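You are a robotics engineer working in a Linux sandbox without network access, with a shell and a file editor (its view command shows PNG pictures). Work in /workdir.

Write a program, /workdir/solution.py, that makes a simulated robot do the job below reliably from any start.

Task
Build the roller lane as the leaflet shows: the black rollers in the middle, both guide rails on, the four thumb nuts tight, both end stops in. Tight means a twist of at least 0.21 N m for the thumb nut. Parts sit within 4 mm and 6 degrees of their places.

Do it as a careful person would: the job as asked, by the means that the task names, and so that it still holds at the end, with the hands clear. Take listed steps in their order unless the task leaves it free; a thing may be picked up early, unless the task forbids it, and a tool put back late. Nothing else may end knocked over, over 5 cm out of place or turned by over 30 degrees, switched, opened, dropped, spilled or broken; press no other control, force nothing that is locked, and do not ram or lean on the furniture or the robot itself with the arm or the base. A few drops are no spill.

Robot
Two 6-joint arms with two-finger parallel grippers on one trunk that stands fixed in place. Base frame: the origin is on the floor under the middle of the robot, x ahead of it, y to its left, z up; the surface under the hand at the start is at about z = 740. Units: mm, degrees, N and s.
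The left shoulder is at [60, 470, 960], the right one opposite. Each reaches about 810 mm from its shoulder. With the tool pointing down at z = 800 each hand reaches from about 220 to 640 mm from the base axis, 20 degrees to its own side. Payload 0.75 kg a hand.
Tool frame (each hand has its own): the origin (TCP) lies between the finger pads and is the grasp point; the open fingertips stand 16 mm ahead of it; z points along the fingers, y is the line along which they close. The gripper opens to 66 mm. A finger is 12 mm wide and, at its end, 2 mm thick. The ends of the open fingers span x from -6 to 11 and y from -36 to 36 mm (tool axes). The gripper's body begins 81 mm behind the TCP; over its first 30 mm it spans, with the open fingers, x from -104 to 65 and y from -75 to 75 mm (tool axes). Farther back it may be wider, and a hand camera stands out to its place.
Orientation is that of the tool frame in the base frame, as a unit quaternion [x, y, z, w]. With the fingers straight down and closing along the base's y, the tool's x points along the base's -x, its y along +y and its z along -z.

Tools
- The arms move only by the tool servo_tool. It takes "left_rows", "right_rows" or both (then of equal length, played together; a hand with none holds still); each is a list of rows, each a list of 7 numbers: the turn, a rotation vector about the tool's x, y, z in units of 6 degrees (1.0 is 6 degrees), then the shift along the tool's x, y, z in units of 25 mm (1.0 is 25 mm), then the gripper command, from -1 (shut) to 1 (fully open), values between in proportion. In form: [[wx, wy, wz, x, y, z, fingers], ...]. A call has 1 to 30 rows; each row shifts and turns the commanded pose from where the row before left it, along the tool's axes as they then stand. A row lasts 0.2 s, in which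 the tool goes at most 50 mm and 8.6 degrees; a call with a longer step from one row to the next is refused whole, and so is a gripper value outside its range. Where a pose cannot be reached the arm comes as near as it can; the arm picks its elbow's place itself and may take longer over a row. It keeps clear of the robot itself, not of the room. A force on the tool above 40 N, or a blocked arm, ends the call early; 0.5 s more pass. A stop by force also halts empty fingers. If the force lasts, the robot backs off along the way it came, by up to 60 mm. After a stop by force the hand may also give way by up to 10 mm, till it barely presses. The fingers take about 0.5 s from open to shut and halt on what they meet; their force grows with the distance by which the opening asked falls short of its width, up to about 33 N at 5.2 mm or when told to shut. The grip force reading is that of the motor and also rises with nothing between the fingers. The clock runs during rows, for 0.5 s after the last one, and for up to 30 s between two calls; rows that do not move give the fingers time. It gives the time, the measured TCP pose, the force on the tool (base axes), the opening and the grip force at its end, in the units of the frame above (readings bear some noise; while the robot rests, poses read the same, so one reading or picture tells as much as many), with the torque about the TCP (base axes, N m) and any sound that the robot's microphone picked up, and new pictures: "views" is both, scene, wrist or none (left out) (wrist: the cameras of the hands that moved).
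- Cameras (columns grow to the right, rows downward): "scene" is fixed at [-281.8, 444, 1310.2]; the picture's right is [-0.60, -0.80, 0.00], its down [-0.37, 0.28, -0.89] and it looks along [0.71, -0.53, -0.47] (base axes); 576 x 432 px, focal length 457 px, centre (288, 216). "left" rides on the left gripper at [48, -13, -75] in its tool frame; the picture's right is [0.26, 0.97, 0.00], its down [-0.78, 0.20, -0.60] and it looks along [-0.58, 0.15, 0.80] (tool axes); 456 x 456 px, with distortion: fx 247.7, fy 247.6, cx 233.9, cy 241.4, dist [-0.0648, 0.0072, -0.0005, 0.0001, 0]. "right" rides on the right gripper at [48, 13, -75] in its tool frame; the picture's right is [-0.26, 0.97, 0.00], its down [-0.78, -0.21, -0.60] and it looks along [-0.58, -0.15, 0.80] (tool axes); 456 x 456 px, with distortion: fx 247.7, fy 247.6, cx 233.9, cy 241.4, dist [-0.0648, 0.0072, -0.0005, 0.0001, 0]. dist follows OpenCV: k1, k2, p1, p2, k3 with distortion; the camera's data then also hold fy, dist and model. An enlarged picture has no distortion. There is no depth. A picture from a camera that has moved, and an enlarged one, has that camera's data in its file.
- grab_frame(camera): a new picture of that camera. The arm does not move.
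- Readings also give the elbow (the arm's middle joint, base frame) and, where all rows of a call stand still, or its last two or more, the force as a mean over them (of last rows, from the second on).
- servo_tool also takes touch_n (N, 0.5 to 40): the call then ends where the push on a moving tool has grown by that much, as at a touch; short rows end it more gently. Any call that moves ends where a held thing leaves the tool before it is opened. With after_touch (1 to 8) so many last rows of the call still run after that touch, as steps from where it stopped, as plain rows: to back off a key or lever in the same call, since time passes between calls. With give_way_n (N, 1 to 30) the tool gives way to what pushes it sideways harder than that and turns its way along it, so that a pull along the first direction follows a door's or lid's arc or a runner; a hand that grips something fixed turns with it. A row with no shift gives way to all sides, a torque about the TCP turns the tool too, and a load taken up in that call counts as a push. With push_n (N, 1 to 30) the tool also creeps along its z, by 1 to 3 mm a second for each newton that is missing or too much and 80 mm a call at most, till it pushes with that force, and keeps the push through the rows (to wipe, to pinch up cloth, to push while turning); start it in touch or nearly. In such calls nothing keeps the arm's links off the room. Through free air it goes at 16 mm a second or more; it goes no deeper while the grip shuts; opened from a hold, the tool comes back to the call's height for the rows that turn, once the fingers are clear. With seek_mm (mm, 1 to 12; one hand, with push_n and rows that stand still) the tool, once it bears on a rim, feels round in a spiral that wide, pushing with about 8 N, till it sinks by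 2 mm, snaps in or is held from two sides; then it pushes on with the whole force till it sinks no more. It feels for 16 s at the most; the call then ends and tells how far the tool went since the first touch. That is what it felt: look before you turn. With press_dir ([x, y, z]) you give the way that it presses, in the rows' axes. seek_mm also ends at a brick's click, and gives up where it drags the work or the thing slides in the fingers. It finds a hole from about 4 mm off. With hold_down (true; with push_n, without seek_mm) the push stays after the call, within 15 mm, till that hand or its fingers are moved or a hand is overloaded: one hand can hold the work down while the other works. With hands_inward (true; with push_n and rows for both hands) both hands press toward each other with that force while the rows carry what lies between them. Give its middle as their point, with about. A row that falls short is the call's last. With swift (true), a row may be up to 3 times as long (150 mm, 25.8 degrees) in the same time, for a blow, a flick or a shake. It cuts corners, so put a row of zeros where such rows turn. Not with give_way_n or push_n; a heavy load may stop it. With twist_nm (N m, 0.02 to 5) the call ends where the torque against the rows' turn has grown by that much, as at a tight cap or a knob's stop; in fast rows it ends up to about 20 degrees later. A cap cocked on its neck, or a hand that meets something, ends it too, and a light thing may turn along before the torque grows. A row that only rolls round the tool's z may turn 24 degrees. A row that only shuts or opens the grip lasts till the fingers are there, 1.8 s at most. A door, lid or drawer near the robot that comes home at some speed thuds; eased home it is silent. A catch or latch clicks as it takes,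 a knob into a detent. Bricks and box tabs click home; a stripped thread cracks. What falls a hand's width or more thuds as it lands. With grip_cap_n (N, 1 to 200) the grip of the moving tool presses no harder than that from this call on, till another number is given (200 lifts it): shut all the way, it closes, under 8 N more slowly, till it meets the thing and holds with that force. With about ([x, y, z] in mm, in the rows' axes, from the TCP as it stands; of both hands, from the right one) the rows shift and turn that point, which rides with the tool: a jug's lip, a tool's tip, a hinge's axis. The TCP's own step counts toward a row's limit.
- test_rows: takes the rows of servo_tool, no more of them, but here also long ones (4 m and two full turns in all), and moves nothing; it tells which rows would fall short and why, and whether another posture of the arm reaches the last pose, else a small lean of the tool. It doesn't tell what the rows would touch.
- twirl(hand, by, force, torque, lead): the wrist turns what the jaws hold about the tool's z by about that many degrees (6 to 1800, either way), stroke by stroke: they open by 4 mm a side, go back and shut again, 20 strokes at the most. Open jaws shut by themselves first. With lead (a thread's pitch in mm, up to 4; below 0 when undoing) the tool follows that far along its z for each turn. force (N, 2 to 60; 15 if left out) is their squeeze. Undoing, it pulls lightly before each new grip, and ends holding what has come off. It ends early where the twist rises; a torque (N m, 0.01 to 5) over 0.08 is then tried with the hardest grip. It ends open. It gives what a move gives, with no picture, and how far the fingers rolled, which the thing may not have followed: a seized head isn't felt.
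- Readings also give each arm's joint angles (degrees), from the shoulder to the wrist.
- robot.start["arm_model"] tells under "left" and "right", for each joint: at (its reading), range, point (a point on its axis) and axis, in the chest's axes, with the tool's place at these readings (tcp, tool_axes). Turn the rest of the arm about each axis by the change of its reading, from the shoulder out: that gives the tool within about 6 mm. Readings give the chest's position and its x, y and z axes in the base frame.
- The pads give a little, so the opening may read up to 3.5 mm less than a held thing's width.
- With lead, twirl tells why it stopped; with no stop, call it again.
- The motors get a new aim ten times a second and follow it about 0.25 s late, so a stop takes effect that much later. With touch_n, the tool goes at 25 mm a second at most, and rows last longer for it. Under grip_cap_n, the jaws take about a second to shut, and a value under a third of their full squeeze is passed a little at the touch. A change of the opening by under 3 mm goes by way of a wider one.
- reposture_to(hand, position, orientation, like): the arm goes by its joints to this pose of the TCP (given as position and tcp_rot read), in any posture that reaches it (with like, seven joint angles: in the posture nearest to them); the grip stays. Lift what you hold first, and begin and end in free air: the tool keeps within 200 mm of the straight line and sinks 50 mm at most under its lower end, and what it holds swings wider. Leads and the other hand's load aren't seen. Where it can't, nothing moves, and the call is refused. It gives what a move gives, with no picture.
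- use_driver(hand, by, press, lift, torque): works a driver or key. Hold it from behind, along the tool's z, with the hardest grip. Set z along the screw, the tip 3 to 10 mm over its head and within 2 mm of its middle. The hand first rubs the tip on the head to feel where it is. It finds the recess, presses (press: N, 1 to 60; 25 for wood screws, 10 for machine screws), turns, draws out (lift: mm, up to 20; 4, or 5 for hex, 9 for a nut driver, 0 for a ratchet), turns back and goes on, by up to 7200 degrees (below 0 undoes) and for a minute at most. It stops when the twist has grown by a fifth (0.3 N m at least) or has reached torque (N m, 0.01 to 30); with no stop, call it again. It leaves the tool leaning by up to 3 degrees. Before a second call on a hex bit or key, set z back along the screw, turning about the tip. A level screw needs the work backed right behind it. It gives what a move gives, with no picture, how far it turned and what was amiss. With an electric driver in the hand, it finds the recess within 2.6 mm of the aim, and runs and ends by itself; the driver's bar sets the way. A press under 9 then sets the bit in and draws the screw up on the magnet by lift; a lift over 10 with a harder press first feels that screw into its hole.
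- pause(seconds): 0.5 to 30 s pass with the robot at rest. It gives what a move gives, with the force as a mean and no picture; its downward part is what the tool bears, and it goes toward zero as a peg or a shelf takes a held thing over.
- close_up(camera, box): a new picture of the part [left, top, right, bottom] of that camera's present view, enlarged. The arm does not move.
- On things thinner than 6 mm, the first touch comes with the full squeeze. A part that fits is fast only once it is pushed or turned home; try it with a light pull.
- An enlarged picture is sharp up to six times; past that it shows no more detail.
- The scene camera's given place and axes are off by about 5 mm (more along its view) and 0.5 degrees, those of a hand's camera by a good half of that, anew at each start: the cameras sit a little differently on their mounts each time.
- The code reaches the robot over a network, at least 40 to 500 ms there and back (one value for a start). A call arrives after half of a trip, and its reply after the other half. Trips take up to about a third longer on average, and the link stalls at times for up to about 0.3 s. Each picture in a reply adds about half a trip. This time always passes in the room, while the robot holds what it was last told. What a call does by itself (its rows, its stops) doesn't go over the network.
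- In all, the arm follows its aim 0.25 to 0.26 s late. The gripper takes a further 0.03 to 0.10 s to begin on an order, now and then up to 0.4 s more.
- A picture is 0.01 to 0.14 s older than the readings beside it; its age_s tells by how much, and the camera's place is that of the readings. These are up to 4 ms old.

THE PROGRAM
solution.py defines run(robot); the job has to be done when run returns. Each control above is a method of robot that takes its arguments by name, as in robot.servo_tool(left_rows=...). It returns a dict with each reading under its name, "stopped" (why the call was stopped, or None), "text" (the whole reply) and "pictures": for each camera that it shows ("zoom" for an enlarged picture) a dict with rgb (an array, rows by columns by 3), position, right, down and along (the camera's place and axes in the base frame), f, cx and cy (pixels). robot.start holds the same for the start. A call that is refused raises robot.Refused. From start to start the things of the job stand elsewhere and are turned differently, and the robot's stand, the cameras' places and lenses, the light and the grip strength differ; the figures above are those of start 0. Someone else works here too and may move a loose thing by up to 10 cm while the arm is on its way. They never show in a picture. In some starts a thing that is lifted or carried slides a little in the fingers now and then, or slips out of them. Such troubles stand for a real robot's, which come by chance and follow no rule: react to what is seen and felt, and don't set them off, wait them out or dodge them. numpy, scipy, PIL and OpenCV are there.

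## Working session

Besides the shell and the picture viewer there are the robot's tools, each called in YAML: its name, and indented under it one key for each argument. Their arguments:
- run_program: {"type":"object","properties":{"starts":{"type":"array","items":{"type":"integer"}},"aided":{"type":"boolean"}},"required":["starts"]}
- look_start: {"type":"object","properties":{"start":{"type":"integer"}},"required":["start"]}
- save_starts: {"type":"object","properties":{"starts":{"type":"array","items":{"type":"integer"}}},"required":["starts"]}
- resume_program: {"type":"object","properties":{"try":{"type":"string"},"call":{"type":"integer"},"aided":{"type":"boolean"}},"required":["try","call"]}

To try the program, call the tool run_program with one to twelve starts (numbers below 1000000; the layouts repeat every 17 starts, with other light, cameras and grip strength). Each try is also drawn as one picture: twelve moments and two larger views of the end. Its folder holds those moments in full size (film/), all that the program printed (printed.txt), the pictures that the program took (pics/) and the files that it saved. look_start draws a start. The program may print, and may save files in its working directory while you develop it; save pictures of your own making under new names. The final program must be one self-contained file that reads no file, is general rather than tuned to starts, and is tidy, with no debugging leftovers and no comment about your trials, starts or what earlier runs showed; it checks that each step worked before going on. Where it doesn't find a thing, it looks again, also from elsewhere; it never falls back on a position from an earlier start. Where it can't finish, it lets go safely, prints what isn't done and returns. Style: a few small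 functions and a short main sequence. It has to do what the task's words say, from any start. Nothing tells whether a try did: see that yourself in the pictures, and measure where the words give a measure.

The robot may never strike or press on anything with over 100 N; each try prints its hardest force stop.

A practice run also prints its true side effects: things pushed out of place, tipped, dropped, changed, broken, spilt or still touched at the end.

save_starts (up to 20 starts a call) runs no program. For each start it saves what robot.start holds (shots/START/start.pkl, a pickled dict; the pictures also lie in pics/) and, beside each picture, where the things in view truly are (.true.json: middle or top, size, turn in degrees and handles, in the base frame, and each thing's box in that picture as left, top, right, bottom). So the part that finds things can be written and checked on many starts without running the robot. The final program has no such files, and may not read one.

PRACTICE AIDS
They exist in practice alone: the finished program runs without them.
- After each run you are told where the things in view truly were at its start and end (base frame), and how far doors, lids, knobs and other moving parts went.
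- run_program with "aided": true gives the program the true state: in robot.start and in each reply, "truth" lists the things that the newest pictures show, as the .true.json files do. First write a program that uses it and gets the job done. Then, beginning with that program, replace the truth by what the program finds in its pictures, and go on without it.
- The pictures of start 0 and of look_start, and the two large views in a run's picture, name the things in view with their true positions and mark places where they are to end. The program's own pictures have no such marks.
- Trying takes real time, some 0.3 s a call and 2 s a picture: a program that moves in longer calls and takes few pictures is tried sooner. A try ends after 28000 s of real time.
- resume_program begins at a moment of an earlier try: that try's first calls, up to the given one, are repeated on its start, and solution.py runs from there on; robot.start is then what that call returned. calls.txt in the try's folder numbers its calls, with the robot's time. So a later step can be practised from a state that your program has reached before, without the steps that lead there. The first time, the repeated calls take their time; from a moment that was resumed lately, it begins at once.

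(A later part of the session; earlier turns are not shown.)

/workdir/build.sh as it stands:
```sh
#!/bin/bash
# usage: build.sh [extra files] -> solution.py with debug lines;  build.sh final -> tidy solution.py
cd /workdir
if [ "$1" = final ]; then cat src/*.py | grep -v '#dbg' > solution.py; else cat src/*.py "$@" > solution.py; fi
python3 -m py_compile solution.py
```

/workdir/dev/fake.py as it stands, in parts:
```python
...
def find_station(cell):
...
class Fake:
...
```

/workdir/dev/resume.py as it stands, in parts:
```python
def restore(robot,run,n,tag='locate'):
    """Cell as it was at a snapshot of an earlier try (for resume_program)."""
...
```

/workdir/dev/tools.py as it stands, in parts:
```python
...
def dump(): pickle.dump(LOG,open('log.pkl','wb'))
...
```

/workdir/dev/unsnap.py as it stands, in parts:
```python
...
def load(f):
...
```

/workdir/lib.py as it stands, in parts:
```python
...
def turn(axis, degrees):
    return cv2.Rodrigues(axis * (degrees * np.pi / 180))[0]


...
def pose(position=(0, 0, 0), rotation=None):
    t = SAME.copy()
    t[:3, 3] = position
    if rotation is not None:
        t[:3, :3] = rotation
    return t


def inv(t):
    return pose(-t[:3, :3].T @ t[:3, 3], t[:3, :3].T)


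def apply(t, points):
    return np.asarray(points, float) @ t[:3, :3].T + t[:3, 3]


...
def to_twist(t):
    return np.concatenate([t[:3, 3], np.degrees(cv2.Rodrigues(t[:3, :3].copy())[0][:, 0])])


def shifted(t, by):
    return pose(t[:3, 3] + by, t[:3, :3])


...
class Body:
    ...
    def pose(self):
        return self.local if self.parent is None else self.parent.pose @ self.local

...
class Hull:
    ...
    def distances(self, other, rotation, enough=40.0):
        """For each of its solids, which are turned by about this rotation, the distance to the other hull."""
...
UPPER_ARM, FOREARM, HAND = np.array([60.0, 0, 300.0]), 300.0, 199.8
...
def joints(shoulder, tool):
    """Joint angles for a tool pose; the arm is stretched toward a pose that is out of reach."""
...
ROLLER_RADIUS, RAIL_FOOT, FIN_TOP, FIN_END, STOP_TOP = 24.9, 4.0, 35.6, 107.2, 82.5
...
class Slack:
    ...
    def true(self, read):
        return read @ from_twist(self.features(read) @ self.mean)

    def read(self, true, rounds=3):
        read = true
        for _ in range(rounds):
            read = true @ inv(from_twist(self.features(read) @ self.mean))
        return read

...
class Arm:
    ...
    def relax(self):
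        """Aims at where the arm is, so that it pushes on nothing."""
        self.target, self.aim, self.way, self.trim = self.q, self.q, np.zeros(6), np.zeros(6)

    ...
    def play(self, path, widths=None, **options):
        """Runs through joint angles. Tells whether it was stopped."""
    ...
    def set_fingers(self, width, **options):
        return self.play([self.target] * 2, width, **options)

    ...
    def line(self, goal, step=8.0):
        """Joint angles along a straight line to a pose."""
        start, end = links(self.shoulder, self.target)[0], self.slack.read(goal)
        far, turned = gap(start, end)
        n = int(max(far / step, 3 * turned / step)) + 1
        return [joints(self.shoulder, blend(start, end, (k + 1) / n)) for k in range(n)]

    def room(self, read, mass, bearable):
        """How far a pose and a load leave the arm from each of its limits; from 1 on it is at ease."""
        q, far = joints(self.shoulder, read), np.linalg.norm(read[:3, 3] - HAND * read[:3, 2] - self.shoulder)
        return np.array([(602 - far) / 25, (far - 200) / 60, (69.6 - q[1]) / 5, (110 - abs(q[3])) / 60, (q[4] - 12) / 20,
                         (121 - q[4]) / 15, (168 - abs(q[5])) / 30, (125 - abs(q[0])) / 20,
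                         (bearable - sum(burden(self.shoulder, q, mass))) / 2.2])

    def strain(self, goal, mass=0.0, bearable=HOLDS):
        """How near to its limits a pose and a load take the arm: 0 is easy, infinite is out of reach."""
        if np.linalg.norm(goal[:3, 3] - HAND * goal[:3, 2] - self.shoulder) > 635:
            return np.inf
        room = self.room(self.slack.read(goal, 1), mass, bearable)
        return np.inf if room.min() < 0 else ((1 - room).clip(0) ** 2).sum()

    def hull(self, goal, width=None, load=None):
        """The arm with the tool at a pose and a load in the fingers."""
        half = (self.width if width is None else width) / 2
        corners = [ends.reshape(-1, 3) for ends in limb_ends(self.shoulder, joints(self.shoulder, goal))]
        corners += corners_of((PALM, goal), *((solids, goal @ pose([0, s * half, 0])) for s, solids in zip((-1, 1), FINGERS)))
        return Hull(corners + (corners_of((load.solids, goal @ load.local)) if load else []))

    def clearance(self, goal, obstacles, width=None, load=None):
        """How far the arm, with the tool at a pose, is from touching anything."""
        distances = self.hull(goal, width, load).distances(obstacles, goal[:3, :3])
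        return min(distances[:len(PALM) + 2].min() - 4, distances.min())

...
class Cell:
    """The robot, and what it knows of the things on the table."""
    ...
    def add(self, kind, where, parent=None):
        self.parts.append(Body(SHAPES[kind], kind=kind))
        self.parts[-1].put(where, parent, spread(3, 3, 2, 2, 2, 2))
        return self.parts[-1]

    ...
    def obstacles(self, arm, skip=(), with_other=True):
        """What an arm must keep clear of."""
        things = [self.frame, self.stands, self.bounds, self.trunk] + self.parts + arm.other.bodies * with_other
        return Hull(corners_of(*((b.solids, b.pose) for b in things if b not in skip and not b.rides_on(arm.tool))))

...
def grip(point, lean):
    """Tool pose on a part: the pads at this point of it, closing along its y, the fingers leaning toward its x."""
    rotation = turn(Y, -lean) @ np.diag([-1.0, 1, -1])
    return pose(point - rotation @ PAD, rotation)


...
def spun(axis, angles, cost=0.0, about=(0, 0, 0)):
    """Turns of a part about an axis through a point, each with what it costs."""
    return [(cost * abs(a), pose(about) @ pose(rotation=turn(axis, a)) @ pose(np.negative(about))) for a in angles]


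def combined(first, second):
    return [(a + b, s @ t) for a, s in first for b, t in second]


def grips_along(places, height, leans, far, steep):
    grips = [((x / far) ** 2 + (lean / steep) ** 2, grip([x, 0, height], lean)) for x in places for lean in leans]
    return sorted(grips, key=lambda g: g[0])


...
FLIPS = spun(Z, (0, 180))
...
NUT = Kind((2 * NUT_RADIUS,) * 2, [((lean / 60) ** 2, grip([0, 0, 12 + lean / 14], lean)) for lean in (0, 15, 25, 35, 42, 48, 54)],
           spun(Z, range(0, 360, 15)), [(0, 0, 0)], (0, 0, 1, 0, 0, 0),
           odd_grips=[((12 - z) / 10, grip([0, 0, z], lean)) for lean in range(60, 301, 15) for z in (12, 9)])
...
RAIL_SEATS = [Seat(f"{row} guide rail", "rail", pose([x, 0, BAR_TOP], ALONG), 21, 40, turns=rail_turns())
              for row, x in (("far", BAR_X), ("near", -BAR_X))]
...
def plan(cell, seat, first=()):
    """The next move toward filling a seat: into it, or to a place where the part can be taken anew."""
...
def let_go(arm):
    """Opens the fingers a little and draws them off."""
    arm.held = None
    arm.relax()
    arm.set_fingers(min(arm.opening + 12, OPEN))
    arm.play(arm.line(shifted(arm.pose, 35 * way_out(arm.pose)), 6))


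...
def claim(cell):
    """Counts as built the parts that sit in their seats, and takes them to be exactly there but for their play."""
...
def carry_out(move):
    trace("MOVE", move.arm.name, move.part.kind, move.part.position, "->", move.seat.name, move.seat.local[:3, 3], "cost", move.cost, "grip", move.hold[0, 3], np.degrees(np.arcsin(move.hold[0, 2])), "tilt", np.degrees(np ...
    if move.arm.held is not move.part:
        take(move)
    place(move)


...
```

```bash
cd /workdir; cat > dev/t_far2.py <<'E'
import sys,os; sys.path.insert(0,'/workdir/dev'); os.makedirs('/tmp/fake/x',exist_ok=True); os.chdir('/tmp/fake/x')
import numpy as np
from fake import S,Fake
v=list(map(int,sys.argv[1].split(':'))); f=Fake(v[0],v[1:]); cell=S.Cell(f); S.find_station(cell)
cell.squeeze=22
p=[p for p in cell.parts if p.kind=='nut'][0]; arm=cell.right; ob=cell.obstacles(arm,[p],with_other=False)
for c,hold in S.NUT.grips[:5]:
    for _,t in S.NUT.turns:
        tool=p.pose@t@hold; r=arm.room(tool,0,S.LIFTS)
        if r.min()>-1: print(np.degrees(np.arcsin(hold[0,2])).round(),S.to_twist(t)[5].round(),tool[:3,2],S.joints(arm.shoulder,tool).round(),r.argmin(),r.min().round(2),arm.hull(tool,40).distances(ob,tool[:3,:3]).round())
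E
python3 dev/t_far2.py 16:445:-100 2>&1 | head -70
```

```text
0.0 0.0 [ 0.  0. -1.] [  -3.    6.  160.    0.   14. -153.] 1 -0.63 [ 94.  97. -15.   8.  -1.  49.   6.  25.  20.  26.   5. -10. -15.  -9.]
0.0 15.0 [ 0.  0. -1.] [  -3.    6.  160.    0.   14. -168.] 1 -0.64 [ 94.  97. -15.   8.  -1.  57.   6.  16.  11.  18.   6.  -2.  -7.  -1.]
0.0 30.0 [ 0.  0. -1.] [ -3.   6. 160.   0.  14. 177.] 1 -0.64 [94. 97.  1.  8. -1. 64.  6.  8.  3. 10.  6.  8.  3. 10.]
0.0 45.0 [ 0.  0. -1.] [ -3.   6. 160.   0.  14. 162.] 1 -0.64 [ 94.  97. -15.   8.  -1.  57.   6.  -2.  -7.  -1.   6.  16.  11.  18.]
0.0 60.0 [ 0.  0. -1.] [ -4.   6. 160.   0.  14. 146.] 1 -0.63 [ 94.  97. -15.   8.  -1.  49.   5. -10. -15.  -9.   6.  25.  20.  26.]
0.0 75.0 [ 0.  0. -1.] [ -4.   6. 160.   0.  14. 131.] 1 -0.62 [ 94.  97. -15.   8.  -1.  41.  -0. -15. -19. -14.   6.  35.  31.  36.]
0.0 90.0 [ 0.  0. -1.] [ -4.   6. 160.   0.  14. 116.] 1 -0.62 [ 94.  97. -15.   8.  -1.  32.  -3. -15. -19. -15.   6.  43.  43.  46.]
0.0 105.0 [ 0.  0. -1.] [ -4.   6. 160.   0.  14. 101.] 1 -0.61 [ 94.  97. -15.   8.  -1.  24.  -2. -12. -14. -12.   6.  43.  51.  56.]
0.0 120.0 [ 0.  0. -1.] [ -4.   6. 160.   0.  14.  86.] 1 -0.59 [ 94.  97. -15.  13.  13.  17.   2.  -5.  -6.  -6.   6.  39.  51.  65.]
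0.0 135.0 [ 0.  0. -1.] [ -4.   6. 160.   0.  14.  71.] 1 -0.58 [ 94.  97. -15.  10.  32.   1.  -1.  -9. -11.  -9.   6.  38.  50.  59.]
0.0 150.0 [ 0.  0. -1.] [ -4.   6. 160.   0.  14.  56.] 1 -0.57 [ 94.  97. -15.   8.  45. -12.  -0.  -9. -13.  -9.   6.  39.  48.  52.]
0.0 165.0 [ 0.  0. -1.] [ -4.   6. 160.   0.  15.  41.] 1 -0.57 [ 94.  97. -15.   8.  57. -19.   3.  -6. -11.  -5.   6.  38.  39.  45.]
0.0 180.0 [ 0.  0. -1.] [ -4.   6. 159.   0.  15.  26.] 1 -0.56 [ 94.  97. -15.  10.  69. -19.   6.   0.  -6.   1.   6.  35.  30.  37.]
0.0 -165.0 [ 0.  0. -1.] [ -3.   6. 159.   0.  15.  12.] 1 -0.56 [ 94.  97.  -1.  13.  80. -19.   6.   9.   3.  11.   6.  27.  22.  29.]
0.0 -150.0 [ 0.  0. -1.] [ -3.   6. 159.   0.  15.  -3.] 1 -0.56 [ 94.  97.  17.  19.  88. -19.   6.  20.  14.  22.   6.  20.  14.  22.]
0.0 -135.0 [ 0.  0. -1.] [ -3.   6. 159.   0.  15. -18.] 1 -0.56 [ 94.  97.  -1.  13.  80. -19.   6.  27.  22.  29.   6.   9.   3.  11.]
0.0 -120.0 [ 0.  0. -1.] [ -3.   6. 159.   0.  15. -33.] 1 -0.56 [ 94.  97. -15.  10.  69. -19.   6.  35.  30.  37.   6.   0.  -6.   1.]
0.0 -105.0 [ 0.  0. -1.] [ -3.   6. 160.   0.  14. -48.] 1 -0.57 [ 94.  97. -15.   8.  57. -19.   6.  44.  39.  45.   3.  -6. -11.  -5.]
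0.0 -90.0 [ 0.  0. -1.] [ -2.   6. 160.   0.  14. -62.] 1 -0.58 [ 94.  97. -15.   8.  45. -12.   6.  43.  48.  52.  -0.  -9. -13.  -9.]
0.0 -75.0 [ 0.  0. -1.] [ -2.   6. 160.   0.  14. -77.] 1 -0.59 [ 94.  97. -15.  10.  32.   1.   6.  41.  51.  59.  -1.  -9. -11.  -9.]
0.0 -60.0 [ 0.  0. -1.] [ -2.   6. 160.   0.  14. -92.] 1 -0.6 [ 94.  97. -15.  13.  13.  17.   6.  37.  46.  64.   2.  -5.  -6.  -6.]
0.0 -45.0 [ 0.  0. -1.] [  -2.    6.  160.    0.   14. -107.] 1 -0.61 [ 94.  97. -15.   8.  -1.  24.   6.  38.  47.  56.  -2. -12. -14. -12.]
0.0 -30.0 [ 0.  0. -1.] [  -2.    6.  160.    0.   14. -122.] 1 -0.62 [ 94.  97. -15.   8.  -1.  32.   6.  39.  43.  46.  -3. -15. -19. -15.]
0.0 -15.0 [ 0.  0. -1.] [  -3.    6.  160.    0.   14. -138.] 1 -0.63 [ 94.  97. -15.   8.  -1.  41.   6.  35.  31.  36.  -0. -15. -19. -14.]
15.0 0.0 [-0.22  0.13 -0.97] [ -10.   12.  150.   10.   32. -168.] 6 -0.01 [ 91. 104.  -9.  21.  26.  68.   5.  33.  34.  44.   5.   3.  -2.   8.]
15.0 15.0 [-0.25  0.07 -0.97] [  -6.   12.  150.    4.   33. -175.] 6 -0.23 [ 91. 107.   7.  25.  26.  72.   5.  31.  26.  37.   5.  13.   7.  18.]
15.0 30.0 [-0.26 -0.   -0.97] [ -2.  12. 150.  -1.  33. 179.] 6 -0.35 [ 91. 109.  26.  30.  26.  64.   5.  24.  19.  30.   5.  24.  19.  30.]
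15.0 45.0 [-0.25 -0.07 -0.97] [  1.  12. 150.  -7.  33. 172.] 6 -0.14 [ 91. 109.   7.  25.  26.  56.   5.  13.   7.  18.   5.  31.  26.  37.]
15.0 60.0 [-0.22 -0.13 -0.97] [  5.  11. 151. -12.  32. 166.] 6 0.08 [ 91. 106.  -9.  21.  26.  56.   5.   3.  -2.   8.   5.  39.  34.  44.]
15.0 75.0 [-0.18 -0.18 -0.97] [  8.  11. 152. -18.  30. 160.] 1 0.04 [ 91. 101. -14.  19.  26.  56.   5.  -4.  -8.   0.   5.  39.  42.  50.]
15.0 90.0 [-0.13 -0.22 -0.97] [ 11.  10. 154. -25.  28. 154.] 1 -0.11 [ 92.  96. -21.  18.  26.  43.   2.  -7. -11.  -5.   5.  39.  43.  56.]
15.0 105.0 [-0.07 -0.25 -0.97] [ 13.   9. 156. -32.  25. 149.] 1 -0.3 [ 92.  91. -23.  18.  26.  29.   1.  -8. -10.  -7.   5.  35.  43.  59.]
15.0 120.0 [-0.   -0.26 -0.97] [ 15.   8. 159. -42.  22. 145.] 1 -0.51 [ 93.  92. -23.  11.  29.  17.   2.  -5.  -6.  -6.   5.  33.  40.  56.]
15.0 135.0 [ 0.07 -0.25 -0.97] [ 15.   7. 161. -53.  19. 142.] 1 -0.73 [ 93.  93. -23.  -1.  33.  -6.  -3. -12. -16. -15.   5.  35.  40.  53.]
15.0 150.0 [ 0.13 -0.22 -0.97] [ 15.   6. 164. -69.  16. 142.] 1 -0.96 [ 94.  94. -23.  -1.  36. -25.  -5. -16. -22. -21.   5.  40.  40.  41.]
15.0 -90.0 [ 0.13  0.22 -0.97] [ -21.    7.  163.   62.   17. -142.] 1 -0.86 [ 93.  93. -23.  -1.  36. -25.   5.  44.  40.  41.  -5. -16. -22. -21.]
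15.0 -75.0 [ 0.07  0.25 -0.97] [ -21.    8.  160.   48.   20. -143.] 1 -0.64 [ 93.  92. -23.  -1.  33.  -6.   5.  44.  53.  53.  -3. -12. -16. -15.]
15.0 -60.0 [-0.    0.26 -0.97] [ -20.    9.  158.   37.   23. -146.] 1 -0.42 [ 92.  92. -23.  11.  29.  17.   5.  42.  57.  65.   2.  -5.  -6.  -6.]
15.0 -45.0 [-0.07  0.25 -0.97] [ -18.   10.  155.   29.   26. -151.] 1 -0.22 [ 92.  91. -23.  18.  26.  29.   5.  43.  53.  61.   1.  -8. -10.  -7.]
15.0 -30.0 [-0.13  0.22 -0.97] [ -16.   10.  153.   22.   29. -156.] 1 -0.04 [ 92.  95. -21.  18.  26.  43.   5.  40.  50.  56.   2.  -7. -11.  -5.]
15.0 -15.0 [-0.18  0.18 -0.97] [ -13.   11.  152.   16.   31. -162.] 1 0.1 [ 91. 100. -14.  19.  26.  56.   5.  35.  42.  50.   5.  -4.  -8.   0.]
25.0 0.0 [-0.37  0.21 -0.91] [ -12.   17.  144.   11.   43. -172.] 6 -0.12 [ 89. 114.   6.  36.  29.  66.   6.  29.  39.  55.   6.  13.   8.  20.]
25.0 15.0 [-0.41  0.11 -0.91] [  -7.   18.  143.    5.   45. -176.] 6 -0.28 [ 88. 121.  24.  43.  29.  61.   6.  29.  35.  50.   6.  23.  18.  31.]
25.0 30.0 [-0.42 -0.   -0.91] [ -2.  18. 142.  -1.  45. 179.] 6 -0.37 [ 88. 125.  44.  50.  29.  55.   6.  35.  30.  44.   6.  35.  30.  44.]
25.0 45.0 [-0.41 -0.11 -0.91] [  3.  18. 143.  -7.  44. 174.] 6 -0.21 [ 88. 123.  24.  43.  29.  42.   6.  23.  18.  31.   6.  40.  36.  50.]
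25.0 60.0 [-0.37 -0.21 -0.91] [  8.  17. 144. -13.  43. 170.] 6 -0.06 [ 89. 115.   6.  36.  29.  41.   6.  13.   8.  20.   6.  38.  43.  55.]
25.0 75.0 [-0.3  -0.3  -0.91] [ 13.  16. 146. -20.  41. 166.] 6 0.07 [ 89. 104. -10.  30.  31.  41.   6.   4.  -0.  10.   6.  35.  39.  57.]
25.0 90.0 [-0.21 -0.37 -0.91] [ 18.  15. 149. -28.  38. 163.] 6 0.17 [ 90.  93. -19.  26.  33.  41.   6.  -2.  -5.   2.   6.  35.  37.  54.]
25.0 105.0 [-0.11 -0.41 -0.91] [ 22.  14. 153. -37.  35. 161.] 1 0.02 [ 90.  83. -29.  21.  33.  33.   2.  -5.  -7.  -4.   6.  29.  35.  48.]
25.0 120.0 [-0.   -0.42 -0.91] [ 25.  13. 156. -48.  31. 161.] 1 -0.3 [ 91.  82. -32.  11.  32.  17.   2.  -5.  -6.  -6.   6.  28.  31.  47.]
25.0 135.0 [ 0.11 -0.41 -0.91] [ 28.  11. 161. -62.  28. 163.] 1 -0.66 [ 91.  83. -32.  -7.  31.  -9.  -4. -14. -19. -19.   6.  33.  34.  50.]
25.0 -90.0 [ 0.21  0.37 -0.91] [ -35.   11.  163.   73.   26. -166.] 1 -0.87 [ 91.  84. -32. -11.  31. -32.   6.  40.  34.  34.  -7. -20. -27. -27.]
25.0 -75.0 [ 0.11  0.41 -0.91] [ -33.   12.  159.   56.   29. -162.] 1 -0.5 [ 91.  82. -32.  -7.  31.  -9.   6.  40.  50.  50.  -4. -14. -19. -19.]
25.0 -60.0 [-0.    0.42 -0.91] [ -30.   13.  155.   43.   33. -160.] 1 -0.16 [ 90.  81. -32.  11.  32.  17.   6.  40.  52.  65.   2.  -5.  -6.  -6.]
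25.0 -45.0 [-0.11  0.41 -0.91] [ -26.   15.  151.   33.   36. -162.] 1 0.14 [ 90.  82. -29.  21.  33.  33.   6.  40.  52.  65.   2.  -5.  -7.  -4.]
25.0 -30.0 [-0.21  0.37 -0.91] [ -22.   16.  148.   24.   39. -164.] 6 0.13 [ 89.  92. -19.  26.  33.  49.   6.  37.  52.  63.   6.  -2.  -5.   2.]
25.0 -15.0 [-0.3   0.3  -0.91] [ -17.   17.  145.   17.   42. -168.] 6 0.01 [ 89. 103. -10.  30.  31.  65.   6.  34.  46.  60.   6.   4.  -0.  10.]
35.0 0.0 [-0.5   0.29 -0.82] [ -14.   24.  137.   11.   54. -174.] 6 -0.19 [ 86. 125.  21.  51.  42.  49.   6.  24.  35.  53.   6.  23.  18.  32.]
35.0 15.0 [-0.55  0.15 -0.82] [  -8.   24.  136.    5.   55. -177.] 6 -0.3 [ 86. 135.  41.  60.  43.  45.   6.  23.  29.  45.   6.  34.  29.  44.]
35.0 30.0 [-0.57 -0.   -0.82] [ -2.  24. 135.  -1.  55. 179.] 6 -0.37 [ 86. 135.  51.  68.  46.  41.   6.  27.  22.  39.   6.  35.  41.  57.]
35.0 45.0 [-0.55 -0.15 -0.82] [  4.  24. 136.  -7.  55. 176.] 6 -0.25 [ 86. 136.  41.  60.  43.  31.   6.  30.  24.  40.   6.  35.  43.  60.]
35.0 60.0 [-0.5  -0.29 -0.82] [ 11.  23. 138. -14.  53. 172.] 6 -0.14 [ 86. 127.  21.  51.  42.  25.   6.  23.  18.  32.   6.  33.  38.  53.]
35.0 75.0 [-0.41 -0.41 -0.82] [ 17.  22. 140. -21.  51. 170.] 6 -0.05 [ 86. 107.   2.  42.  41.  25.   6.  12.   8.  19.   6.  31.  30.  48.]
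35.0 90.0 [-0.29 -0.5  -0.82] [ 23.  21. 144. -28.  48. 168.] 6 0.0 [ 87.  88. -14.  33.  38.  25.   6.   4.   0.   8.   6.  28.  29.  42.]
35.0 105.0 [-0.15 -0.55 -0.82] [ 28.  20. 148. -37.  44. 168.] 6 0.02 [ 87.  71. -26.  24.  34.  30.   4.  -2.  -4.  -0.   6.  24.  25.  40.]
35.0 120.0 [-0.   -0.57 -0.82] [ 34.  19. 153. -48.  40. 169.] 6 -0.04 [ 88.  66. -34.  11.  29.  17.   2.  -5.  -6.  -6.   6.  24.  22.  39.]
35.0 135.0 [ 0.15 -0.55 -0.82] [ 38.  18. 158. -62.  37. 174.] 1 -0.45 [ 88.  68. -43. -14.  27. -12.  -5. -16. -21. -22.   6.  30.  29.  44.]
35.0 150.0 [ 0.29 -0.5  -0.82] [  42.   18.  164.  -80.   35. -177.] 1 -0.93 [ 88.  69. -43. -24.  26. -37.  -9. -23. -31. -33.   6.  33.  30.  28.]
35.0 -90.0 [ 0.29  0.5  -0.82] [ -47.   18.  161.   72.   35. -178.] 1 -0.73 [ 88.  69. -43. -24.  26. -37.   6.  35.  30.  28.  -9. -23. -31. -33.]
35.0 -75.0 [ 0.15  0.55 -0.82] [ -43.   18.  156.   55.   38. -172.] 1 -0.26 [ 88.  67. -43. -14.  27. -12.   6.  35.  44.  47.  -5. -16. -21. -22.]
```

```bash
cd /workdir; cat dev/x_roll.py dev/resume.py; for s in 307 309 302; do echo == $s; grep -E "^MOVE.*rail|PLACED.*rail" runs/035_start$s/trace.txt | cut -c1-220; done; ls runs/035_start307/snap* | head -40 | tr '\n' ' '; python3 - <<'E'
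import json,numpy as np,glob,os
for n in range(17):
    T={}
    for c in ('scene','left','right'):
        for t in json.load(open(f'/workdir/shots/{n}/pics/000_{c}.true.json'))['things']: T[(t['name'],tuple(t['centre']))]=t
    r1=min((t for t in T.values() if 'roller' in t['name']),key=lambda t:t['centre'][0])['centre']; C=np.array([r1[0]+167,r1[1]-335,740.])
    print(n,C[:2],'rails',[(*(np.array(t['centre'])-C)[:2].round().astype(int).tolist(),round(t['yaw'])) for t in T.values() if 'rail' in t['name']],'nuts',[tuple((np.array(t['centre'])-C)[:2].round().astype(int).tolist()) for t in T.values() if 'nut' in t['name']],''.join('s' if 'steel' in t['name'] else 'b' for t in sorted((t for t in T.values() if 'roller' in t['name']),key=lambda t:t['centre'][0])))
E
```

```text
def run(robot):
    import glob
    n=max(k for k in (int(f.split('_')[-2]) for f in glob.glob('/workdir/runs/025_start103/snap_*_confirm.pkl')) if k<=252)
    cell=restore(robot,'025_start103',n,'confirm'); claim(cell)
    class Fixed(Cell):
        squeeze=property(lambda s:20.0,lambda s,v:None)
    cell.__class__=Fixed
    try: carry_out(plan(cell,RAIL_SEATS[0]))
    except Exception:
        import traceback; print(traceback.format_exc())
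    dump()

def restore(robot,run,n,tag='locate'):
    """Cell as it was at a snapshot of an earlier try (for resume_program)."""
    d=pickle.load(open('/workdir/runs/%s/snap_%04d_%s.pkl'%(run,n,tag),'rb')); st=d['state']
    s=int(run.split('start')[1]); now=robot.start
    first=pickle.load(open('/workdir/runs/%s/start.pkl'%run,'rb')); first['truth']=d['start_truth']
    class R:
        start=first; Refused=robot.Refused
        def __getattr__(self,k): return getattr(robot,k)
    cell=Cell(R()); cell.last_truth=d['truth']
    cell.frame.local=st['frame']; cell.scene_camera.local,cell.scene_camera.cov=st['scene']
    par={'frame':cell.frame,'left':cell.left.tool,'right':cell.right.tool,None:None}
    for k,l,p,c in st['parts']: cell.parts.append(Body(SHAPES[k],l,par[p],c,k))
    for a in cell.arms:
        s=st['arms'][a.name]; a.camera.local=s['camera']
        a.slack.mean,a.slack.cov,a.slack.at=s['mean'],s['scov'],s['read']; a.held=None if s['held'] is None else cell.parts[s['held']]
    cell.built={s:cell.parts[st['built'][s.name]] for s in SEATS if s.name in st['built']}
    cell.call('pause',seconds=.5)
    for a in cell.arms: a.width=0 if a.held else a.opening; a.anchor()
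    return cell
== 307
MOVE right rail [385.41 -29.41 740.93] -> far guide rail [90.  0. 60.] cost 14.22 grip -94.51 40.00 tilt 22.00 call 247
PLACED far guide rail [1.43 -1.17 0.14] [err [-0.02 -0.04 -0.17] true [89.  1. 78.] -90.00 0]
MOVE right rail [457.42 -63.02 739.48] -> near guide rail [-90.   0.  60.] cost 0.89 grip -0.17 15.00 tilt 0.00 call 288
PLACED near guide rail [2.30 -0.69 0.15] [err [ 0.38 -0.97  0.31] true [-91.  -1.  78.] -90.00 0]
== 309
MOVE right rail [381.49  -9.58 741.71] -> far guide rail [90.  0. 60.] cost 11.81 grip -94.51 40.00 tilt 20.00 call 238
PLACED far guide rail [1.05 -1.28 0.05] [err [-0.02  0.   -0.28] true [89.  0. 78.] -90.00 0]
MOVE right rail [445.44 -39.75 739.69] -> near guide rail [-90.   0.  60.] cost 0.17 grip 6.49 -25.00 tilt 0.00 call 280
PLACED near guide rail [1.12 -0.47 1.53] [err [-0.53  1.1   0.52] true [-89.  -1.  78.] -90.00 0]
== 302
MOVE left rail [369.16 104.61 740.32] -> far guide rail [90.  0. 60.] cost 14.53 grip -94.51 40.00 tilt 22.00 call 254
PLACED far guide rail [1.45 -1.10 0.05] [err [ 0.06  0.07 -0.1 ] true [89.  1. 78.] -90.00 0]
MOVE left rail [454.83 116.12 739.89] -> near guide rail [-90.   0.  60.] cost 2.15 grip 34.52 -12.00 tilt 0.00 call 295
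PLACED near guide rail [0.98 -0.12 0.06] [err [-0.53  0.78  0.88] true [-89.   0.  78.] 90.00 0]
runs/035_start307/snap_0028_confirm.pkl runs/035_start307/snap_0033_confirm.pkl runs/035_start307/snap_0037_confirm.pkl runs/035_start307/snap_0054_locate.pkl runs/035_start307/snap_0059_locate.pkl runs/035_start307/snap_0078_locate.pkl runs/035_start307/snap_0098_locate.pkl runs/035_start307/snap_0103_confirm.pkl runs/035_start307/snap_0105_confirm.pkl runs/035_start307/snap_0119_locate.pkl runs/035_start307/snap_0124_locate.pkl runs/035_start307/snap_0143_locate.pkl runs/035_start307/snap_0160_locate.pkl runs/035_start307/snap_0167_confirm.pkl runs/035_start307/snap_0170_confirm.pkl runs/035_start307/snap_0181_locate.pkl runs/035_start307/snap_0202_locate.pkl runs/035_start307/snap_0208_confirm.pkl runs/035_start307/snap_0211_confirm.pkl runs/035_start307/snap_0223_locate.pkl runs/035_start307/snap_0240_locate.pkl runs/035_start307/snap_0247_confirm.pkl runs/035_start307/snap_0252_confirm.pkl runs/035_start307/snap_0254_confirm.pkl runs/035_start307/snap_0266_locate.pkl runs/035_start307/snap_0288_locate.pkl runs/035_start307/snap_0294_confirm.pkl runs/035_start307/snap_0296_confirm.pkl runs/035_start307/snap_0311_locate.pkl runs/035_start307/snap_0330_locate.pkl runs/035_start307/snap_0336_confirm.pkl runs/035_start307/snap_0341_confirm.pkl runs/035_start307/snap_0345_confirm.pkl runs/035_start307/snap_0359_locate.pkl runs/035_start307/snap_0375_locate.pkl runs/035_start307/snap_0380_locate.pkl runs/035_start307/snap_0468_locate.pkl runs/035_start307/snap_0472_confirm.pkl runs/035_start307/snap_0475_confirm.pkl runs/035_start307/snap_0488_locate.pkl 0 [495. -50.] rails [(-231, -104, -90), (-148, 40, -93)] nuts [(-145, -198), (-150, -263), (-148, -312), (-206, -408)] ssbb
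1 [595. -50.] rails [(-212, 10, -93), (-142, -24, -87)] nuts [(-211, -378), (-194, -473), (-222, -219), (-141, -231)] ssbb
2 [ 545. -100.] rails [(-234, 13, -91), (-147, -48, -89)] nuts [(-227, -368), (-141, -292), (-69, -408), (-239, -239)] ssbb
3 [595. -50.] rails [(-220, 41, -88), (-157, 10, -90)] nuts [(-168, -379), (-208, -437), (-228, -343), (-224, -179)] ssbb
4 [545. -50.] rails [(-221, 37, -86), (-143, 40, -89)] nuts [(-199, -171), (-100, -456), (-236, -328), (-130, -303)] ssbb
5 [ 495. -100.] rails [(-214, -41, -86), (-140, -10, -93)] nuts [(-117, -223), (-229, -249), (-114, -322), (-141, -415)] ssbb
6 [495.  50.] rails [(-211, 42, 97), (-145, 25, -91)] nuts [(-199, -347), (-174, -198), (-222, -273), (-116, -437)] ssbb
7 [495.   0.] rails [(-213, 40, -87), (-159, -3, -92)] nuts [(-147, -497), (-222, -188), (-222, -367), (-225, -285)] ssbb
8 [545.   0.] rails [(-221, -85, 95), (-158, -27, -90)] nuts [(-84, -490), (-130, -322), (-56, -427), (-31, -203)] ssbb
9 [495. -50.] rails [(-216, 53, -87), (-158, 40, -93)] nuts [(-149, -278), (-187, -194), (-227, -316), (-234, -260)] ssbb
10 [545.  50.] rails [(-224, -9, -88), (-151, 34, -93)] nuts [(-185, -228), (-190, -435), (-134, -421), (27, 5)] ssbb
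11 [495. -50.] rails [(-217, 15, -92), (-154, 6, -87)] nuts [(-114, -472), (-133, -308), (-218, -316), (-200, -203)] ssbb
12 [445.   0.] rails [(-209, 5, -86), (-147, 39, -90)] nuts [(-164, -201), (16, -27), (-99, -435), (-47, -210)] ssbb
13 [595.  50.] rails [(-215, 40, -80), (-132, 53, 89)] nuts [(-183, -455), (-147, -214), (-209, -209), (-1, 19)] ssbb
14 [445. 100.] rails [(-223, -104, -93), (-144, 15, 94)] nuts [(-114, -321), (-126, -412), (-148, -202), (-236, -323)] ssbb
15 [445.   0.] rails [(-224, 53, 90), (-167, 9, -92)] nuts [(-140, -208), (36, -81), (-146, -465), (-126, -311)] ssbb
16 [445.   0.] rails [(-231, -46, -90), (-176, 10, -94)] nuts [(-221, -379), (-101, -299), (-183, -196), (-155, -312)] ssbb
```

```bash
cd /workdir; cat > dev/t_roll.py <<'E'
import sys,os; sys.path.insert(0,'/workdir/dev'); os.makedirs('/tmp/fake/x',exist_ok=True); os.chdir('/tmp/fake/x')
import numpy as np
from fake import S,Fake
v=list(map(int,sys.argv[1].split(':'))); f=Fake(v[0],v[1:]); cell=S.Cell(f); S.find_station(cell)
for s in S.ROLLER_SEATS: cell.add(s.kind,cell.frame.pose@s.local,cell.frame)
seat=S.RAIL_SEATS[0]; arm=cell.right; ob=cell.obstacles(arm,[],with_other=False)
for x in (-55,-65,-75,-83,-90,-99,-104):
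    out=[]
    for lean in (15,30,35,40,48):
        hold=S.grip([x,0,26],lean); best=None
        for a in range(0,46,2):
            for sg in (1,-1):
                for _,fl in S.FLIPS:
                    t=S.spun(S.X,[a*sg],0,(0,0,2))[0][1]; t=fl@S.shifted(t,12*abs(t[2,1])*S.Z)
                    tool=cell.frame.pose@seat.local@t@hold
                    if best is None and arm.strain(tool,.15)+arm.strain(S.shifted(tool,40*S.Z),.15)<np.inf: best=(a,int(arm.clearance(tool,ob,15)),int(arm.room(tool,.15,S.HOLDS).argmin()))
        out.append(best)
    print(x,out)
E
python3 dev/t_roll.py 1:595:0; python3 dev/t_roll.py 1:595:-50;  python3 dev/t_roll.py 1:545:0
```

```text
-55 [(42, 1, 0), (34, 3, 0), (32, 3, 0), (32, 4, 0), (34, 3, 2)]
-65 [(40, 7, 0), (32, 8, 0), (32, 8, 0), (30, 9, 0), (32, 6, 2)]
-75 [(38, 14, 0), (30, 12, 0), (30, 11, 0), (28, 10, 0), (30, 6, 0)]
-83 [(36, 9, 0), (30, 8, 0), (28, 7, 0), (28, 6, 0), (28, 5, 0)]
-90 [(34, 4, 0), (28, 5, 0), (28, 4, 0), (26, 4, 0), (26, 2, 2)]
-99 [(34, 0, 0), (28, 0, 0), (26, 1, 0), (24, 1, 0), (24, 0, 2)]
-104 [(32, 0, 0), (26, 0, 0), (24, 0, 0), (24, 0, 0), (24, 0, 2)]
-55 [(32, 3, 0), (26, 4, 0), (24, 5, 0), (24, 5, 0), (24, 5, 2)]
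-65 [(30, 8, 0), (24, 9, 0), (24, 9, 0), (22, 10, 0), (22, 10, 2)]
-75 [(28, 15, 0), (24, 15, 0), (22, 14, 0), (22, 12, 0), (22, 8, 0)]
-83 [(28, 9, 0), (22, 9, 0), (22, 9, 0), (20, 8, 0), (20, 7, 0)]
-90 [(26, 5, 0), (22, 5, 0), (20, 5, 0), (20, 5, 0), (20, 4, 0)]
-99 [(26, 2, 0), (20, 2, 0), (20, 2, 0), (18, 2, 0), (18, 1, 2)]
-104 [(24, 0, 0), (20, 1, 0), (18, 2, 0), (18, 2, 0), (18, 1, 0)]
-55 [(28, 4, 0), (20, 6, 0), (18, 6, 0), (16, 7, 0), (14, 6, 0)]
-65 [(26, 9, 0), (18, 10, 0), (16, 11, 0), (14, 11, 0), (12, 12, 0)]
-75 [(24, 15, 0), (16, 14, 0), (14, 13, 0), (12, 12, 0), (10, 12, 0)]
-83 [(22, 10, 0), (16, 10, 0), (14, 9, 0), (12, 9, 0), (8, 9, 2)]
-90 [(22, 6, 0), (14, 7, 0), (12, 7, 0), (10, 6, 0), (8, 6, 0)]
-99 [(20, 2, 0), (12, 4, 0), (10, 4, 0), (10, 3, 0), (6, 4, 0)]
-104 [(20, 2, 0), (12, 3, 0), (10, 3, 0), (8, 4, 0), (6, 4, 0)]
```

```bash
cd /workdir; cat > dev/x_roll.py <<'E'

def run(robot):
    RUN,N,ROLL,GX=eval(open('/workdir/dev/roll.txt').read())
    cell=restore(robot,RUN,N,'confirm'); claim(cell); cell.squeeze=30
    seat=RAIL_SEATS[0]
    rolled = spun(X, [ROLL,-ROLL], 0, (0, 0, RAIL_FOOT / 2))
    seat.turns=combined(FLIPS, [(cost ** 2, shifted(t, 12 * abs(t[2, 1]) * Z)) for cost, t in rolled])
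    seat.grips=grips_along((GX,),26,(40,),60,60)
    try: carry_out(plan(cell,seat))
    except Exception:
        import traceback; print(traceback.format_exc())
    dump()
E
echo "'035_start307',247,30,-75" > dev/roll.txt; ./build.sh dev/tools.py dev/resume.py dev/x_roll.py; grep -A40 "far guide rail.*call 247" runs/035_start307/trace.txt | cut -c1-170
```

```text
MOVE right rail [385.41 -29.41 740.93] -> far guide rail [90.  0. 60.] cost 14.22 grip -94.51 40.00 tilt 22.00 call 247
travel left 17 0.00 [-0.01  0.37 -0.52  0.1   0.11 -0.01]
travel right 25 0.00 [-0.01  0.02 -0.28 -0.8  -0.08  0.84]
sight rail [-0.57 -0.62 -0.85  0.04  0.97 -0.28] [1.00 112] [err [ 0.22 -0.02  0.07] true [-212.   10.   18.] -93.00 0]
sight rail [ 0.29  0.28 -0.23  0.05 -0.03  0.14] [1.00 115] [err [-0.03  0.27 -0.16] true [-212.   10.   18.] -93.00 0]
gripped rail [ 0.51 -0.61  0.77  0.2   0.22 -0.19] 5.30
travel right 22 0.00 [-0.04  0.79 -0.77 -0.73  0.64  0.28]
travel left 23 0.00 [-0.08  0.39 -0.75 -0.32  0.4  -0.02]
locate rail [-1.39  0.72 -1.26  0.99  0.11  0.14] [[0.99 96] [0.72 156] [0.58 166]]
in hand [err [ 0.69  0.19 -0.32] true [ 83.  -4. 111.] -90.00 21]
   down 35.3 h 28.8 lag -5.5 stalls 0 [ 0.36 -0.35  0.62 -0.34]
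   down 32.8 h 27.6 lag -6.5 stalls 0 [-0.72 -0.43 -1.23 -0.43]
   down 30.3 h 28.2 lag -5.2 stalls 0 [-1.64 -0.66 -2.35 -0.66]
   down 27.8 h 21.3 lag -2.1 stalls 0 [ 1.76 -0.21  3.5  -0.2 ]
   down 25.3 h 21.8 lag -2.1 stalls 0 [-0.25  0.54 -0.32  0.54]
   down 22.8 h 16.1 lag -2.1 stalls 0 [0.58 0.46 0.63 0.46]
   down 20.3 h 16.5 lag -2.1 stalls 0 [0.45 0.02 0.81 0.02]
   down 17.8 h 14.1 lag -2.1 stalls 0 [0.11 0.09 0.11 0.09]
   down 15.3 h 9.9 lag -2.1 stalls 0 [0.   0.73 0.26 0.73]
   down 12.8 h 5.9 lag -2.1 stalls 0 [ 0.09  1.58 -0.82  1.58]
   down 10.3 h 6.1 lag -2.1 stalls 0 [-0.15  1.29 -0.52  1.29]
   down 7.8 h 4.2 lag -2.1 stalls 0 [ 0.08  1.65 -0.63  1.65]
   down 5.3 h 2.1 lag -2.1 stalls 0 [-0.03  1.61 -0.54  1.62]
   down 2.8 h 2.1 lag -2.1 stalls 0 [-0.    0.24  0.1   0.24]
   down 0.3 h 1.1 lag -2.1 stalls 0 [-0.11 -0.56  0.3  -0.55]
   down -2.2 h 0.5 lag -2.1 stalls 0 [-0.21 -0.76  0.2  -0.75]
locate rail [ 0.99  0.98 -0.17 -0.12 -0.09  0.02] [[0.87 92] [0.90 132] [0.87 119]]
PLACED far guide rail [1.43 -1.17 0.14] [err [-0.02 -0.04 -0.17] true [89.  1. 78.] -90.00 0]
MOVE right rail [457.42 -63.02 739.48] -> near guide rail [-90.   0.  60.] cost 0.89 grip -0.17 15.00 tilt 0.00 call 288
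travel left 23 0.00 [-0.09  0.32 -0.28 -0.04 -0.1   0.12]
travel right 15 0.00 [ 0.02 -0.06 -0.08 -0.38 -0.09  0.37]
sight rail [-0.38  1.4   0.76 -0.13  0.34 -0.03] [1.00 130] [err [0.18 0.58 0.25] true [-142.  -24.   18.] -87.00 0]
sight rail [-0.34  0.07 -0.12  0.2  -0.22  0.1 ] [1.00 131] [err [0.19 0.17 0.13] true [-142.  -24.   18.] -87.00 0]
gripped rail [ 0.86  0.45  0.17 -0.15 -0.07  0.09] 5.40
travel right 23 0.00 [-0.06 -0.23 -0.38 -0.26 -0.28  0.02]
travel left 17 0.00 [-0.29  0.08 -0.39  0.89  0.25 -0.8 ]
locate rail [-0.17 -0.36 -0.45  0.6  -0.36 -0.1 ] [[0.87 93] [0.90 96] [0.79 160]]
in hand [err [ 0.46 -0.01 -0.49] true [-87.   0. 121.] -90.00 1]
   down 34.0 h 35.2 lag -0.5 stalls 0 [ 0.83 -0.05  1.65 -0.04]
   down 28.9 h 24.9 lag 1.2 stalls 0 [ 0.27  0.14 -0.56  0.14]
   down 26.4 h 24.4 lag -4.0 stalls 0 [-0.66  0.2  -1.55  0.21]
```

resume_program:
  try: "035_start307"
  call: 247
  aided: true

```text
start 307: the program ran to its end; ended at 412 s after 50 calls; force stops 0; side effects: none; picture: runs/036_start307/film.png
truly, at the start (base frame, mm): short steel roller middle [428.0, 285.0, 771.0], turned 180.0 degrees; short rubber roller middle [584.0, 285.0, 771.0], turned 180.0 degrees; short rubber roller middle [662.0, 285.0, 771.0], turned 180.0 degrees; short steel roller middle [506.0, 285.0, 771.0], turned 180.0 degrees; guide rail middle [383.0, -40.0, 758.0], turned -93.0 degrees; guide rail middle [453.0, -74.0, 758.0], turned -87.0 degrees; end stop middle [602.0, -390.0, 786.0], turned 0.0 degrees; end stop middle [658.0, -390.0, 786.0], turned 0.0 degrees; thumb nut middle [384.0, -428.0, 749.0], turned 161.0 degrees; thumb nut middle [401.0, -523.0, 749.0], turned -93.0 degrees; thumb nut middle [373.0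, -269.0, 749.0], turned -75.0 degrees; thumb nut middle [454.0, -281.0, 749.0], turned -3.0 degrees
truly, at the end (base frame, mm): short steel roller middle [595.0, 62.0, 794.0], turned -90.0 degrees; short rubber roller middle [595.0, -87.0, 794.0], turned 90.0 degrees; short rubber roller middle [597.0, -12.0, 794.0], turned -90.0 degrees; short steel roller middle [595.0, -162.0, 794.0], turned 90.0 degrees; guide rail middle [677.0, -50.0, 830.0], turned -90.0 degrees; guide rail middle [453.0, -74.0, 758.0], turned -87.0 degrees; end stop middle [602.0, -390.0, 786.0], turned 0.0 degrees; end stop middle [658.0, -390.0, 786.0], turned 0.0 degrees; thumb nut middle [384.0, -428.0, 749.0], turned 161.0 degrees; thumb nut middle [373.0, -269.0, 749.0], turned -75.0 degrees; thumb nut middle [454.0, -281.0, 749.0], turned -3.0 degrees; leaflet middle [857.0, 62.0, 873.0], turned -88.0 degrees
Traceback (most recent call last):
  File "solution.py", line 2230, in run
    try: carry_out(plan(cell,seat))
         ~~~~~~~~~^^^^^^^^^^^^^^^^^
  File "solution.py", line 1883, in carry_out
    place(move)
    ~~~~~^^^^^^
  File "solution.py", line 1876, in place
    raise Trouble(f"the {part.kind} does not sit right")
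<run_path>.Trouble: the rail does not sit right
```

```bash
cd /workdir; cut -c1-170 runs/036_start307/trace.txt; ls runs/036_start307/ | head -40
```

```text
MOVE right rail [385.41 -29.41 740.93] -> far guide rail [90.  0. 60.] cost 2.31 grip -79.51 40.00 tilt 30.00 call 3
travel left 17 0.00 [ 0.05  0.26 -0.27  0.1  -0.09 -0.26]
travel right 25 0.00 [-0.1   0.02 -0.46 -0.49  0.28  0.29]
sight rail [-0.44 -0.1  -0.88  0.05  0.87 -0.22] [1.00 106] [err [-0.28  0.1   0.04] true [-212.   10.   18.] -93.00 0]
sight rail [ 0.35  0.22 -0.44  0.03  0.02  0.04] [0.99 119] [err [-0.48  0.47 -0.4 ] true [-212.   10.   18.] -93.00 0]
gripped rail [-0.21 -0.78  1.12  0.46  0.16 -0.39] 5.20
travel right 21 0.00 [-0.03  0.3  -0.49 -0.78  0.87  0.14]
travel left 23 0.00 [ 0.    0.18 -0.52 -0.6   0.38  0.36]
locate rail [-0.33  0.98 -0.44  0.26  0.04  0.13] [[0.86 99] [0.96 138] [0.49 167]]
in hand [err [-0.5   0.19 -0.5 ] true [ 81.  -2. 118.] -89.00 30]
   down 35.0 h 35.3 lag -5.0 stalls 0 [-0.33 -1.75 -0.45 -1.75]
   down 29.9 h 28.9 lag 0.3 stalls 0 [ 0.28 -1.54  1.4  -1.53]
   down 27.4 h 24.9 lag -0.9 stalls 0 [ 0.12 -0.29 -0.13 -0.29]
   down 24.9 h 21.6 lag -2.5 stalls 0 [1.01 0.77 0.51 0.77]
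   down 22.4 h 19.2 lag -2.5 stalls 0 [0.1  0.43 0.24 0.43]
   down 19.9 h 17.2 lag -2.5 stalls 0 [ 0.06  0.6  -0.25  0.6 ]
   down 17.4 h 15.6 lag -2.5 stalls 0 [0.59 0.08 0.04 0.08]
   down 14.9 h 12.3 lag -2.5 stalls 0 [0.88 0.18 0.58 0.18]
   down 12.4 h 11.9 lag -2.5 stalls 0 [0.65 0.18 0.27 0.18]
   down 9.9 h 8.9 lag -2.5 stalls 0 [0.58 0.35 0.74 0.35]
   down 7.4 h 8.8 lag -2.5 stalls 0 [0.45 0.14 0.54 0.14]
   down 4.9 h 8.6 lag -2.5 stalls 0 [0.25 0.13 0.35 0.13]
   down 3.1 h 8.7 lag -2.5 stalls 1 [ 0.19 -0.02  0.1  -0.02]
locate rail [ 0.63 -0.29 -4.81  1.16 -0.43  0.21] [[0.76 66] [0.70 73] [0.10 101]]
  hunted [ -0.28  -0.46  14.48 -29.11  -0.06   0.  ] [[0.98 145] [0.94 158] [0.47 146]]
  hunted [ -0.36  -0.47  14.5  -29.13  -0.06  -0.01] [[0.99 150] [0.97 161] [0.47 146]]
  hunted [ -0.35  -0.47  14.5  -29.13  -0.05   0.  ] [[0.99 148] [0.95 161] [0.48 148]]
PLACED far guide rail [0.61 13.50 29.13] [err [-0.29 -0.38  0.23] true [82.  0. 90.] -90.00 29]
locate rail [-0.08  0.07 -0.07  0.29  0.02 -0.01] [[0.97 107] [0.95 163] [0.48 145]]
PLACED far guide rail [0.66 13.41 28.84] [err [-0.23 -0.45  0.17] true [82.  0. 90.] -90.00 29]
locate rail [ 0.01  0.17 -0.01 -0.03  0.02 -0.03] [[0.99 104] [0.92 166] [0.50 147]]
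PLACED far guide rail [0.62 13.32 28.87] [err [-0.38 -0.44  0.08] true [82.  0. 90.] -90.00 29]
calls.txt
film
film.png
log.pkl
ov_0008_0.jpg
ov_0010_0.jpg
ov_0022_0.jpg
ov_0022_1.jpg
ov_0022_2.jpg
ov_0041_0.jpg
ov_0041_1.jpg
ov_0041_2.jpg
ov_0045_0.jpg
ov_0045_1.jpg
ov_0045_2.jpg
ov_0049_0.jpg
ov_0049_1.jpg
ov_0049_2.jpg
pics
printed.txt
snap_0008_confirm.pkl
snap_0010_confirm.pkl
snap_0022_locate.pkl
snap_0041_locate.pkl
snap_0045_locate.pkl
snap_0049_locate.pkl
solution.py
trace.txt
```

```bash
cd /workdir; python3 - <<'E'
import sys; sys.path.insert(0,'/workdir/dev'); from ed import sub
sub('i_','''def misfit(part, where, seat):''','''def tip_upright(arm):
    """Lets go of a steeply rolled rail and pushes its fin upright with the nearer finger, lest it jam on its studs."""
    arm.held = None
    arm.relax()
    arm.set_fingers(arm.opening + 10)
    wrist = pose(apply(arm.pose, -HAND * Z))
    arm.play(arm.line(wrist @ pose(rotation=turn(Y, -5)) @ inv(wrist) @ arm.pose, 2))


def misfit(part, where, seat):''')
sub('i_','''    let_go(arm)
    for _ in range(3):''','''    if seat in RAIL_SEATS and where[0, 2] < -sin(np.radians(23)):
        tip_upright(arm)
    let_go(arm)
    for _ in range(3):''')
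E
./build.sh dev/tools.py dev/resume.py dev/x_roll.py
```

```text
(no output)
```

resume_program:
  try: "035_start307"
  call: 247
  aided: true

```text
start 307: the program ran to its end; ended at 381 s after 48 calls; force stops 0; side effects: none; picture: runs/037_start307/film.png
truly, at the start (base frame, mm): short steel roller middle [428.0, 285.0, 771.0], turned 180.0 degrees; short rubber roller middle [584.0, 285.0, 771.0], turned 180.0 degrees; short rubber roller middle [662.0, 285.0, 771.0], turned 180.0 degrees; short steel roller middle [506.0, 285.0, 771.0], turned 180.0 degrees; guide rail middle [383.0, -40.0, 758.0], turned -93.0 degrees; guide rail middle [453.0, -74.0, 758.0], turned -87.0 degrees; end stop middle [602.0, -390.0, 786.0], turned 0.0 degrees; end stop middle [658.0, -390.0, 786.0], turned 0.0 degrees; thumb nut middle [384.0, -428.0, 749.0], turned 161.0 degrees; thumb nut middle [401.0, -523.0, 749.0], turned -93.0 degrees; thumb nut middle [373.0, -269.0, 749.0], turned -75.0 degrees; thumb nut middle [454.0, -281.0, 749.0], turned -3.0 degrees
truly, at the end (base frame, mm): short steel roller middle [595.0, 62.0, 794.0], turned -90.0 degrees; short rubber roller middle [595.0, -87.0, 794.0], turned 90.0 degrees; short rubber roller middle [597.0, -12.0, 794.0], turned -90.0 degrees; short steel roller middle [595.0, -162.0, 794.0], turned 90.0 degrees; guide rail middle [686.0, -50.0, 818.0], turned -90.0 degrees; guide rail middle [453.0, -74.0, 758.0], turned -87.0 degrees; end stop middle [602.0, -390.0, 786.0], turned 0.0 degrees; end stop middle [658.0, -390.0, 786.0], turned 0.0 degrees; thumb nut middle [384.0, -428.0, 749.0], turned 161.0 degrees; thumb nut middle [373.0, -269.0, 749.0], turned -75.0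 degrees; thumb nut middle [454.0, -281.0, 749.0], turned -3.0 degrees; leaflet middle [857.0, 62.0, 873.0], turned -88.0 degrees
```

```bash
cd /workdir; cut -c1-170 runs/037_start307/trace.txt | tail -22
```

```text
locate rail [-2.74  1.26 -6.64  0.3   4.37  0.12] [[0.87 99] [0.91 150] [0.48 165]]
in hand [err [-0.56  0.09  0.11] true [ 84.  -3. 113.] -92.00 30]
   down 34.1 h 28.1 lag -2.3 stalls 0 [0.7  1.02 2.13 1.05]
   down 31.6 h 29.3 lag -6.0 stalls 0 [-0.55 -1.05 -1.14 -1.05]
   down 29.1 h 24.1 lag -2.3 stalls 0 [ 1.21 -0.05  1.98 -0.05]
   down 29.1 h 23.1 lag -5.0 stalls 0 [ 0.35  0.53 -0.87  0.53]
   down 29.1 h 22.3 lag -6.0 stalls 0 [ 0.23  1.05 -1.08  1.05]
   down 29.1 h 22.1 lag -6.0 stalls 0 [ 0.54  0.27 -0.28  0.27]
   down 26.6 h 23.3 lag -6.0 stalls 0 [-0.14 -1.16  1.06 -1.15]
   down 26.6 h 22.7 lag -3.3 stalls 0 [-0.92  0.59 -0.49  0.59]
   down 26.6 h 22.4 lag -3.3 stalls 0 [ 0.26 -0.25 -0.   -0.25]
   down 24.1 h 21.7 lag -3.3 stalls 0 [-0.58  0.07  0.41  0.07]
   down 21.6 h 19.8 lag -3.3 stalls 0 [-0.27 -0.13  0.63 -0.13]
   down 19.1 h 14.3 lag -3.3 stalls 0 [1.13 0.18 0.53 0.18]
   down 16.6 h 15.0 lag -3.3 stalls 0 [ 0.95 -1.03 -0.11 -1.03]
   down 14.1 h 14.1 lag -3.3 stalls 0 [ 1.15 -1.01  0.07 -1.01]
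   down 11.6 h 10.0 lag -3.3 stalls 0 [ 0.76 -0.39  0.82 -0.39]
   down 9.1 h 9.4 lag -3.3 stalls 0 [ 0.73 -0.48  0.33 -0.48]
   down 6.6 h 8.7 lag -3.3 stalls 0 [ 0.6  -0.33  0.46 -0.32]
   down 4.1 h 8.8 lag -3.3 stalls 1 [ 0.47 -0.43 -0.11 -0.42]
locate rail [ 0.55 -0.5  -0.35 -0.13 -0.09  0.1 ] [[0.90 80] [0.82 131] [0.80 93]]
PLACED far guide rail [0.95 -1.35 0.15] [err [-0.54  0.52 -0.35] true [91.  0. 78.] -90.00 0]
```

```bash
cd /workdir; echo "'035_start307',247,34,-65" > dev/roll.txt
```

```text
(no output)
```

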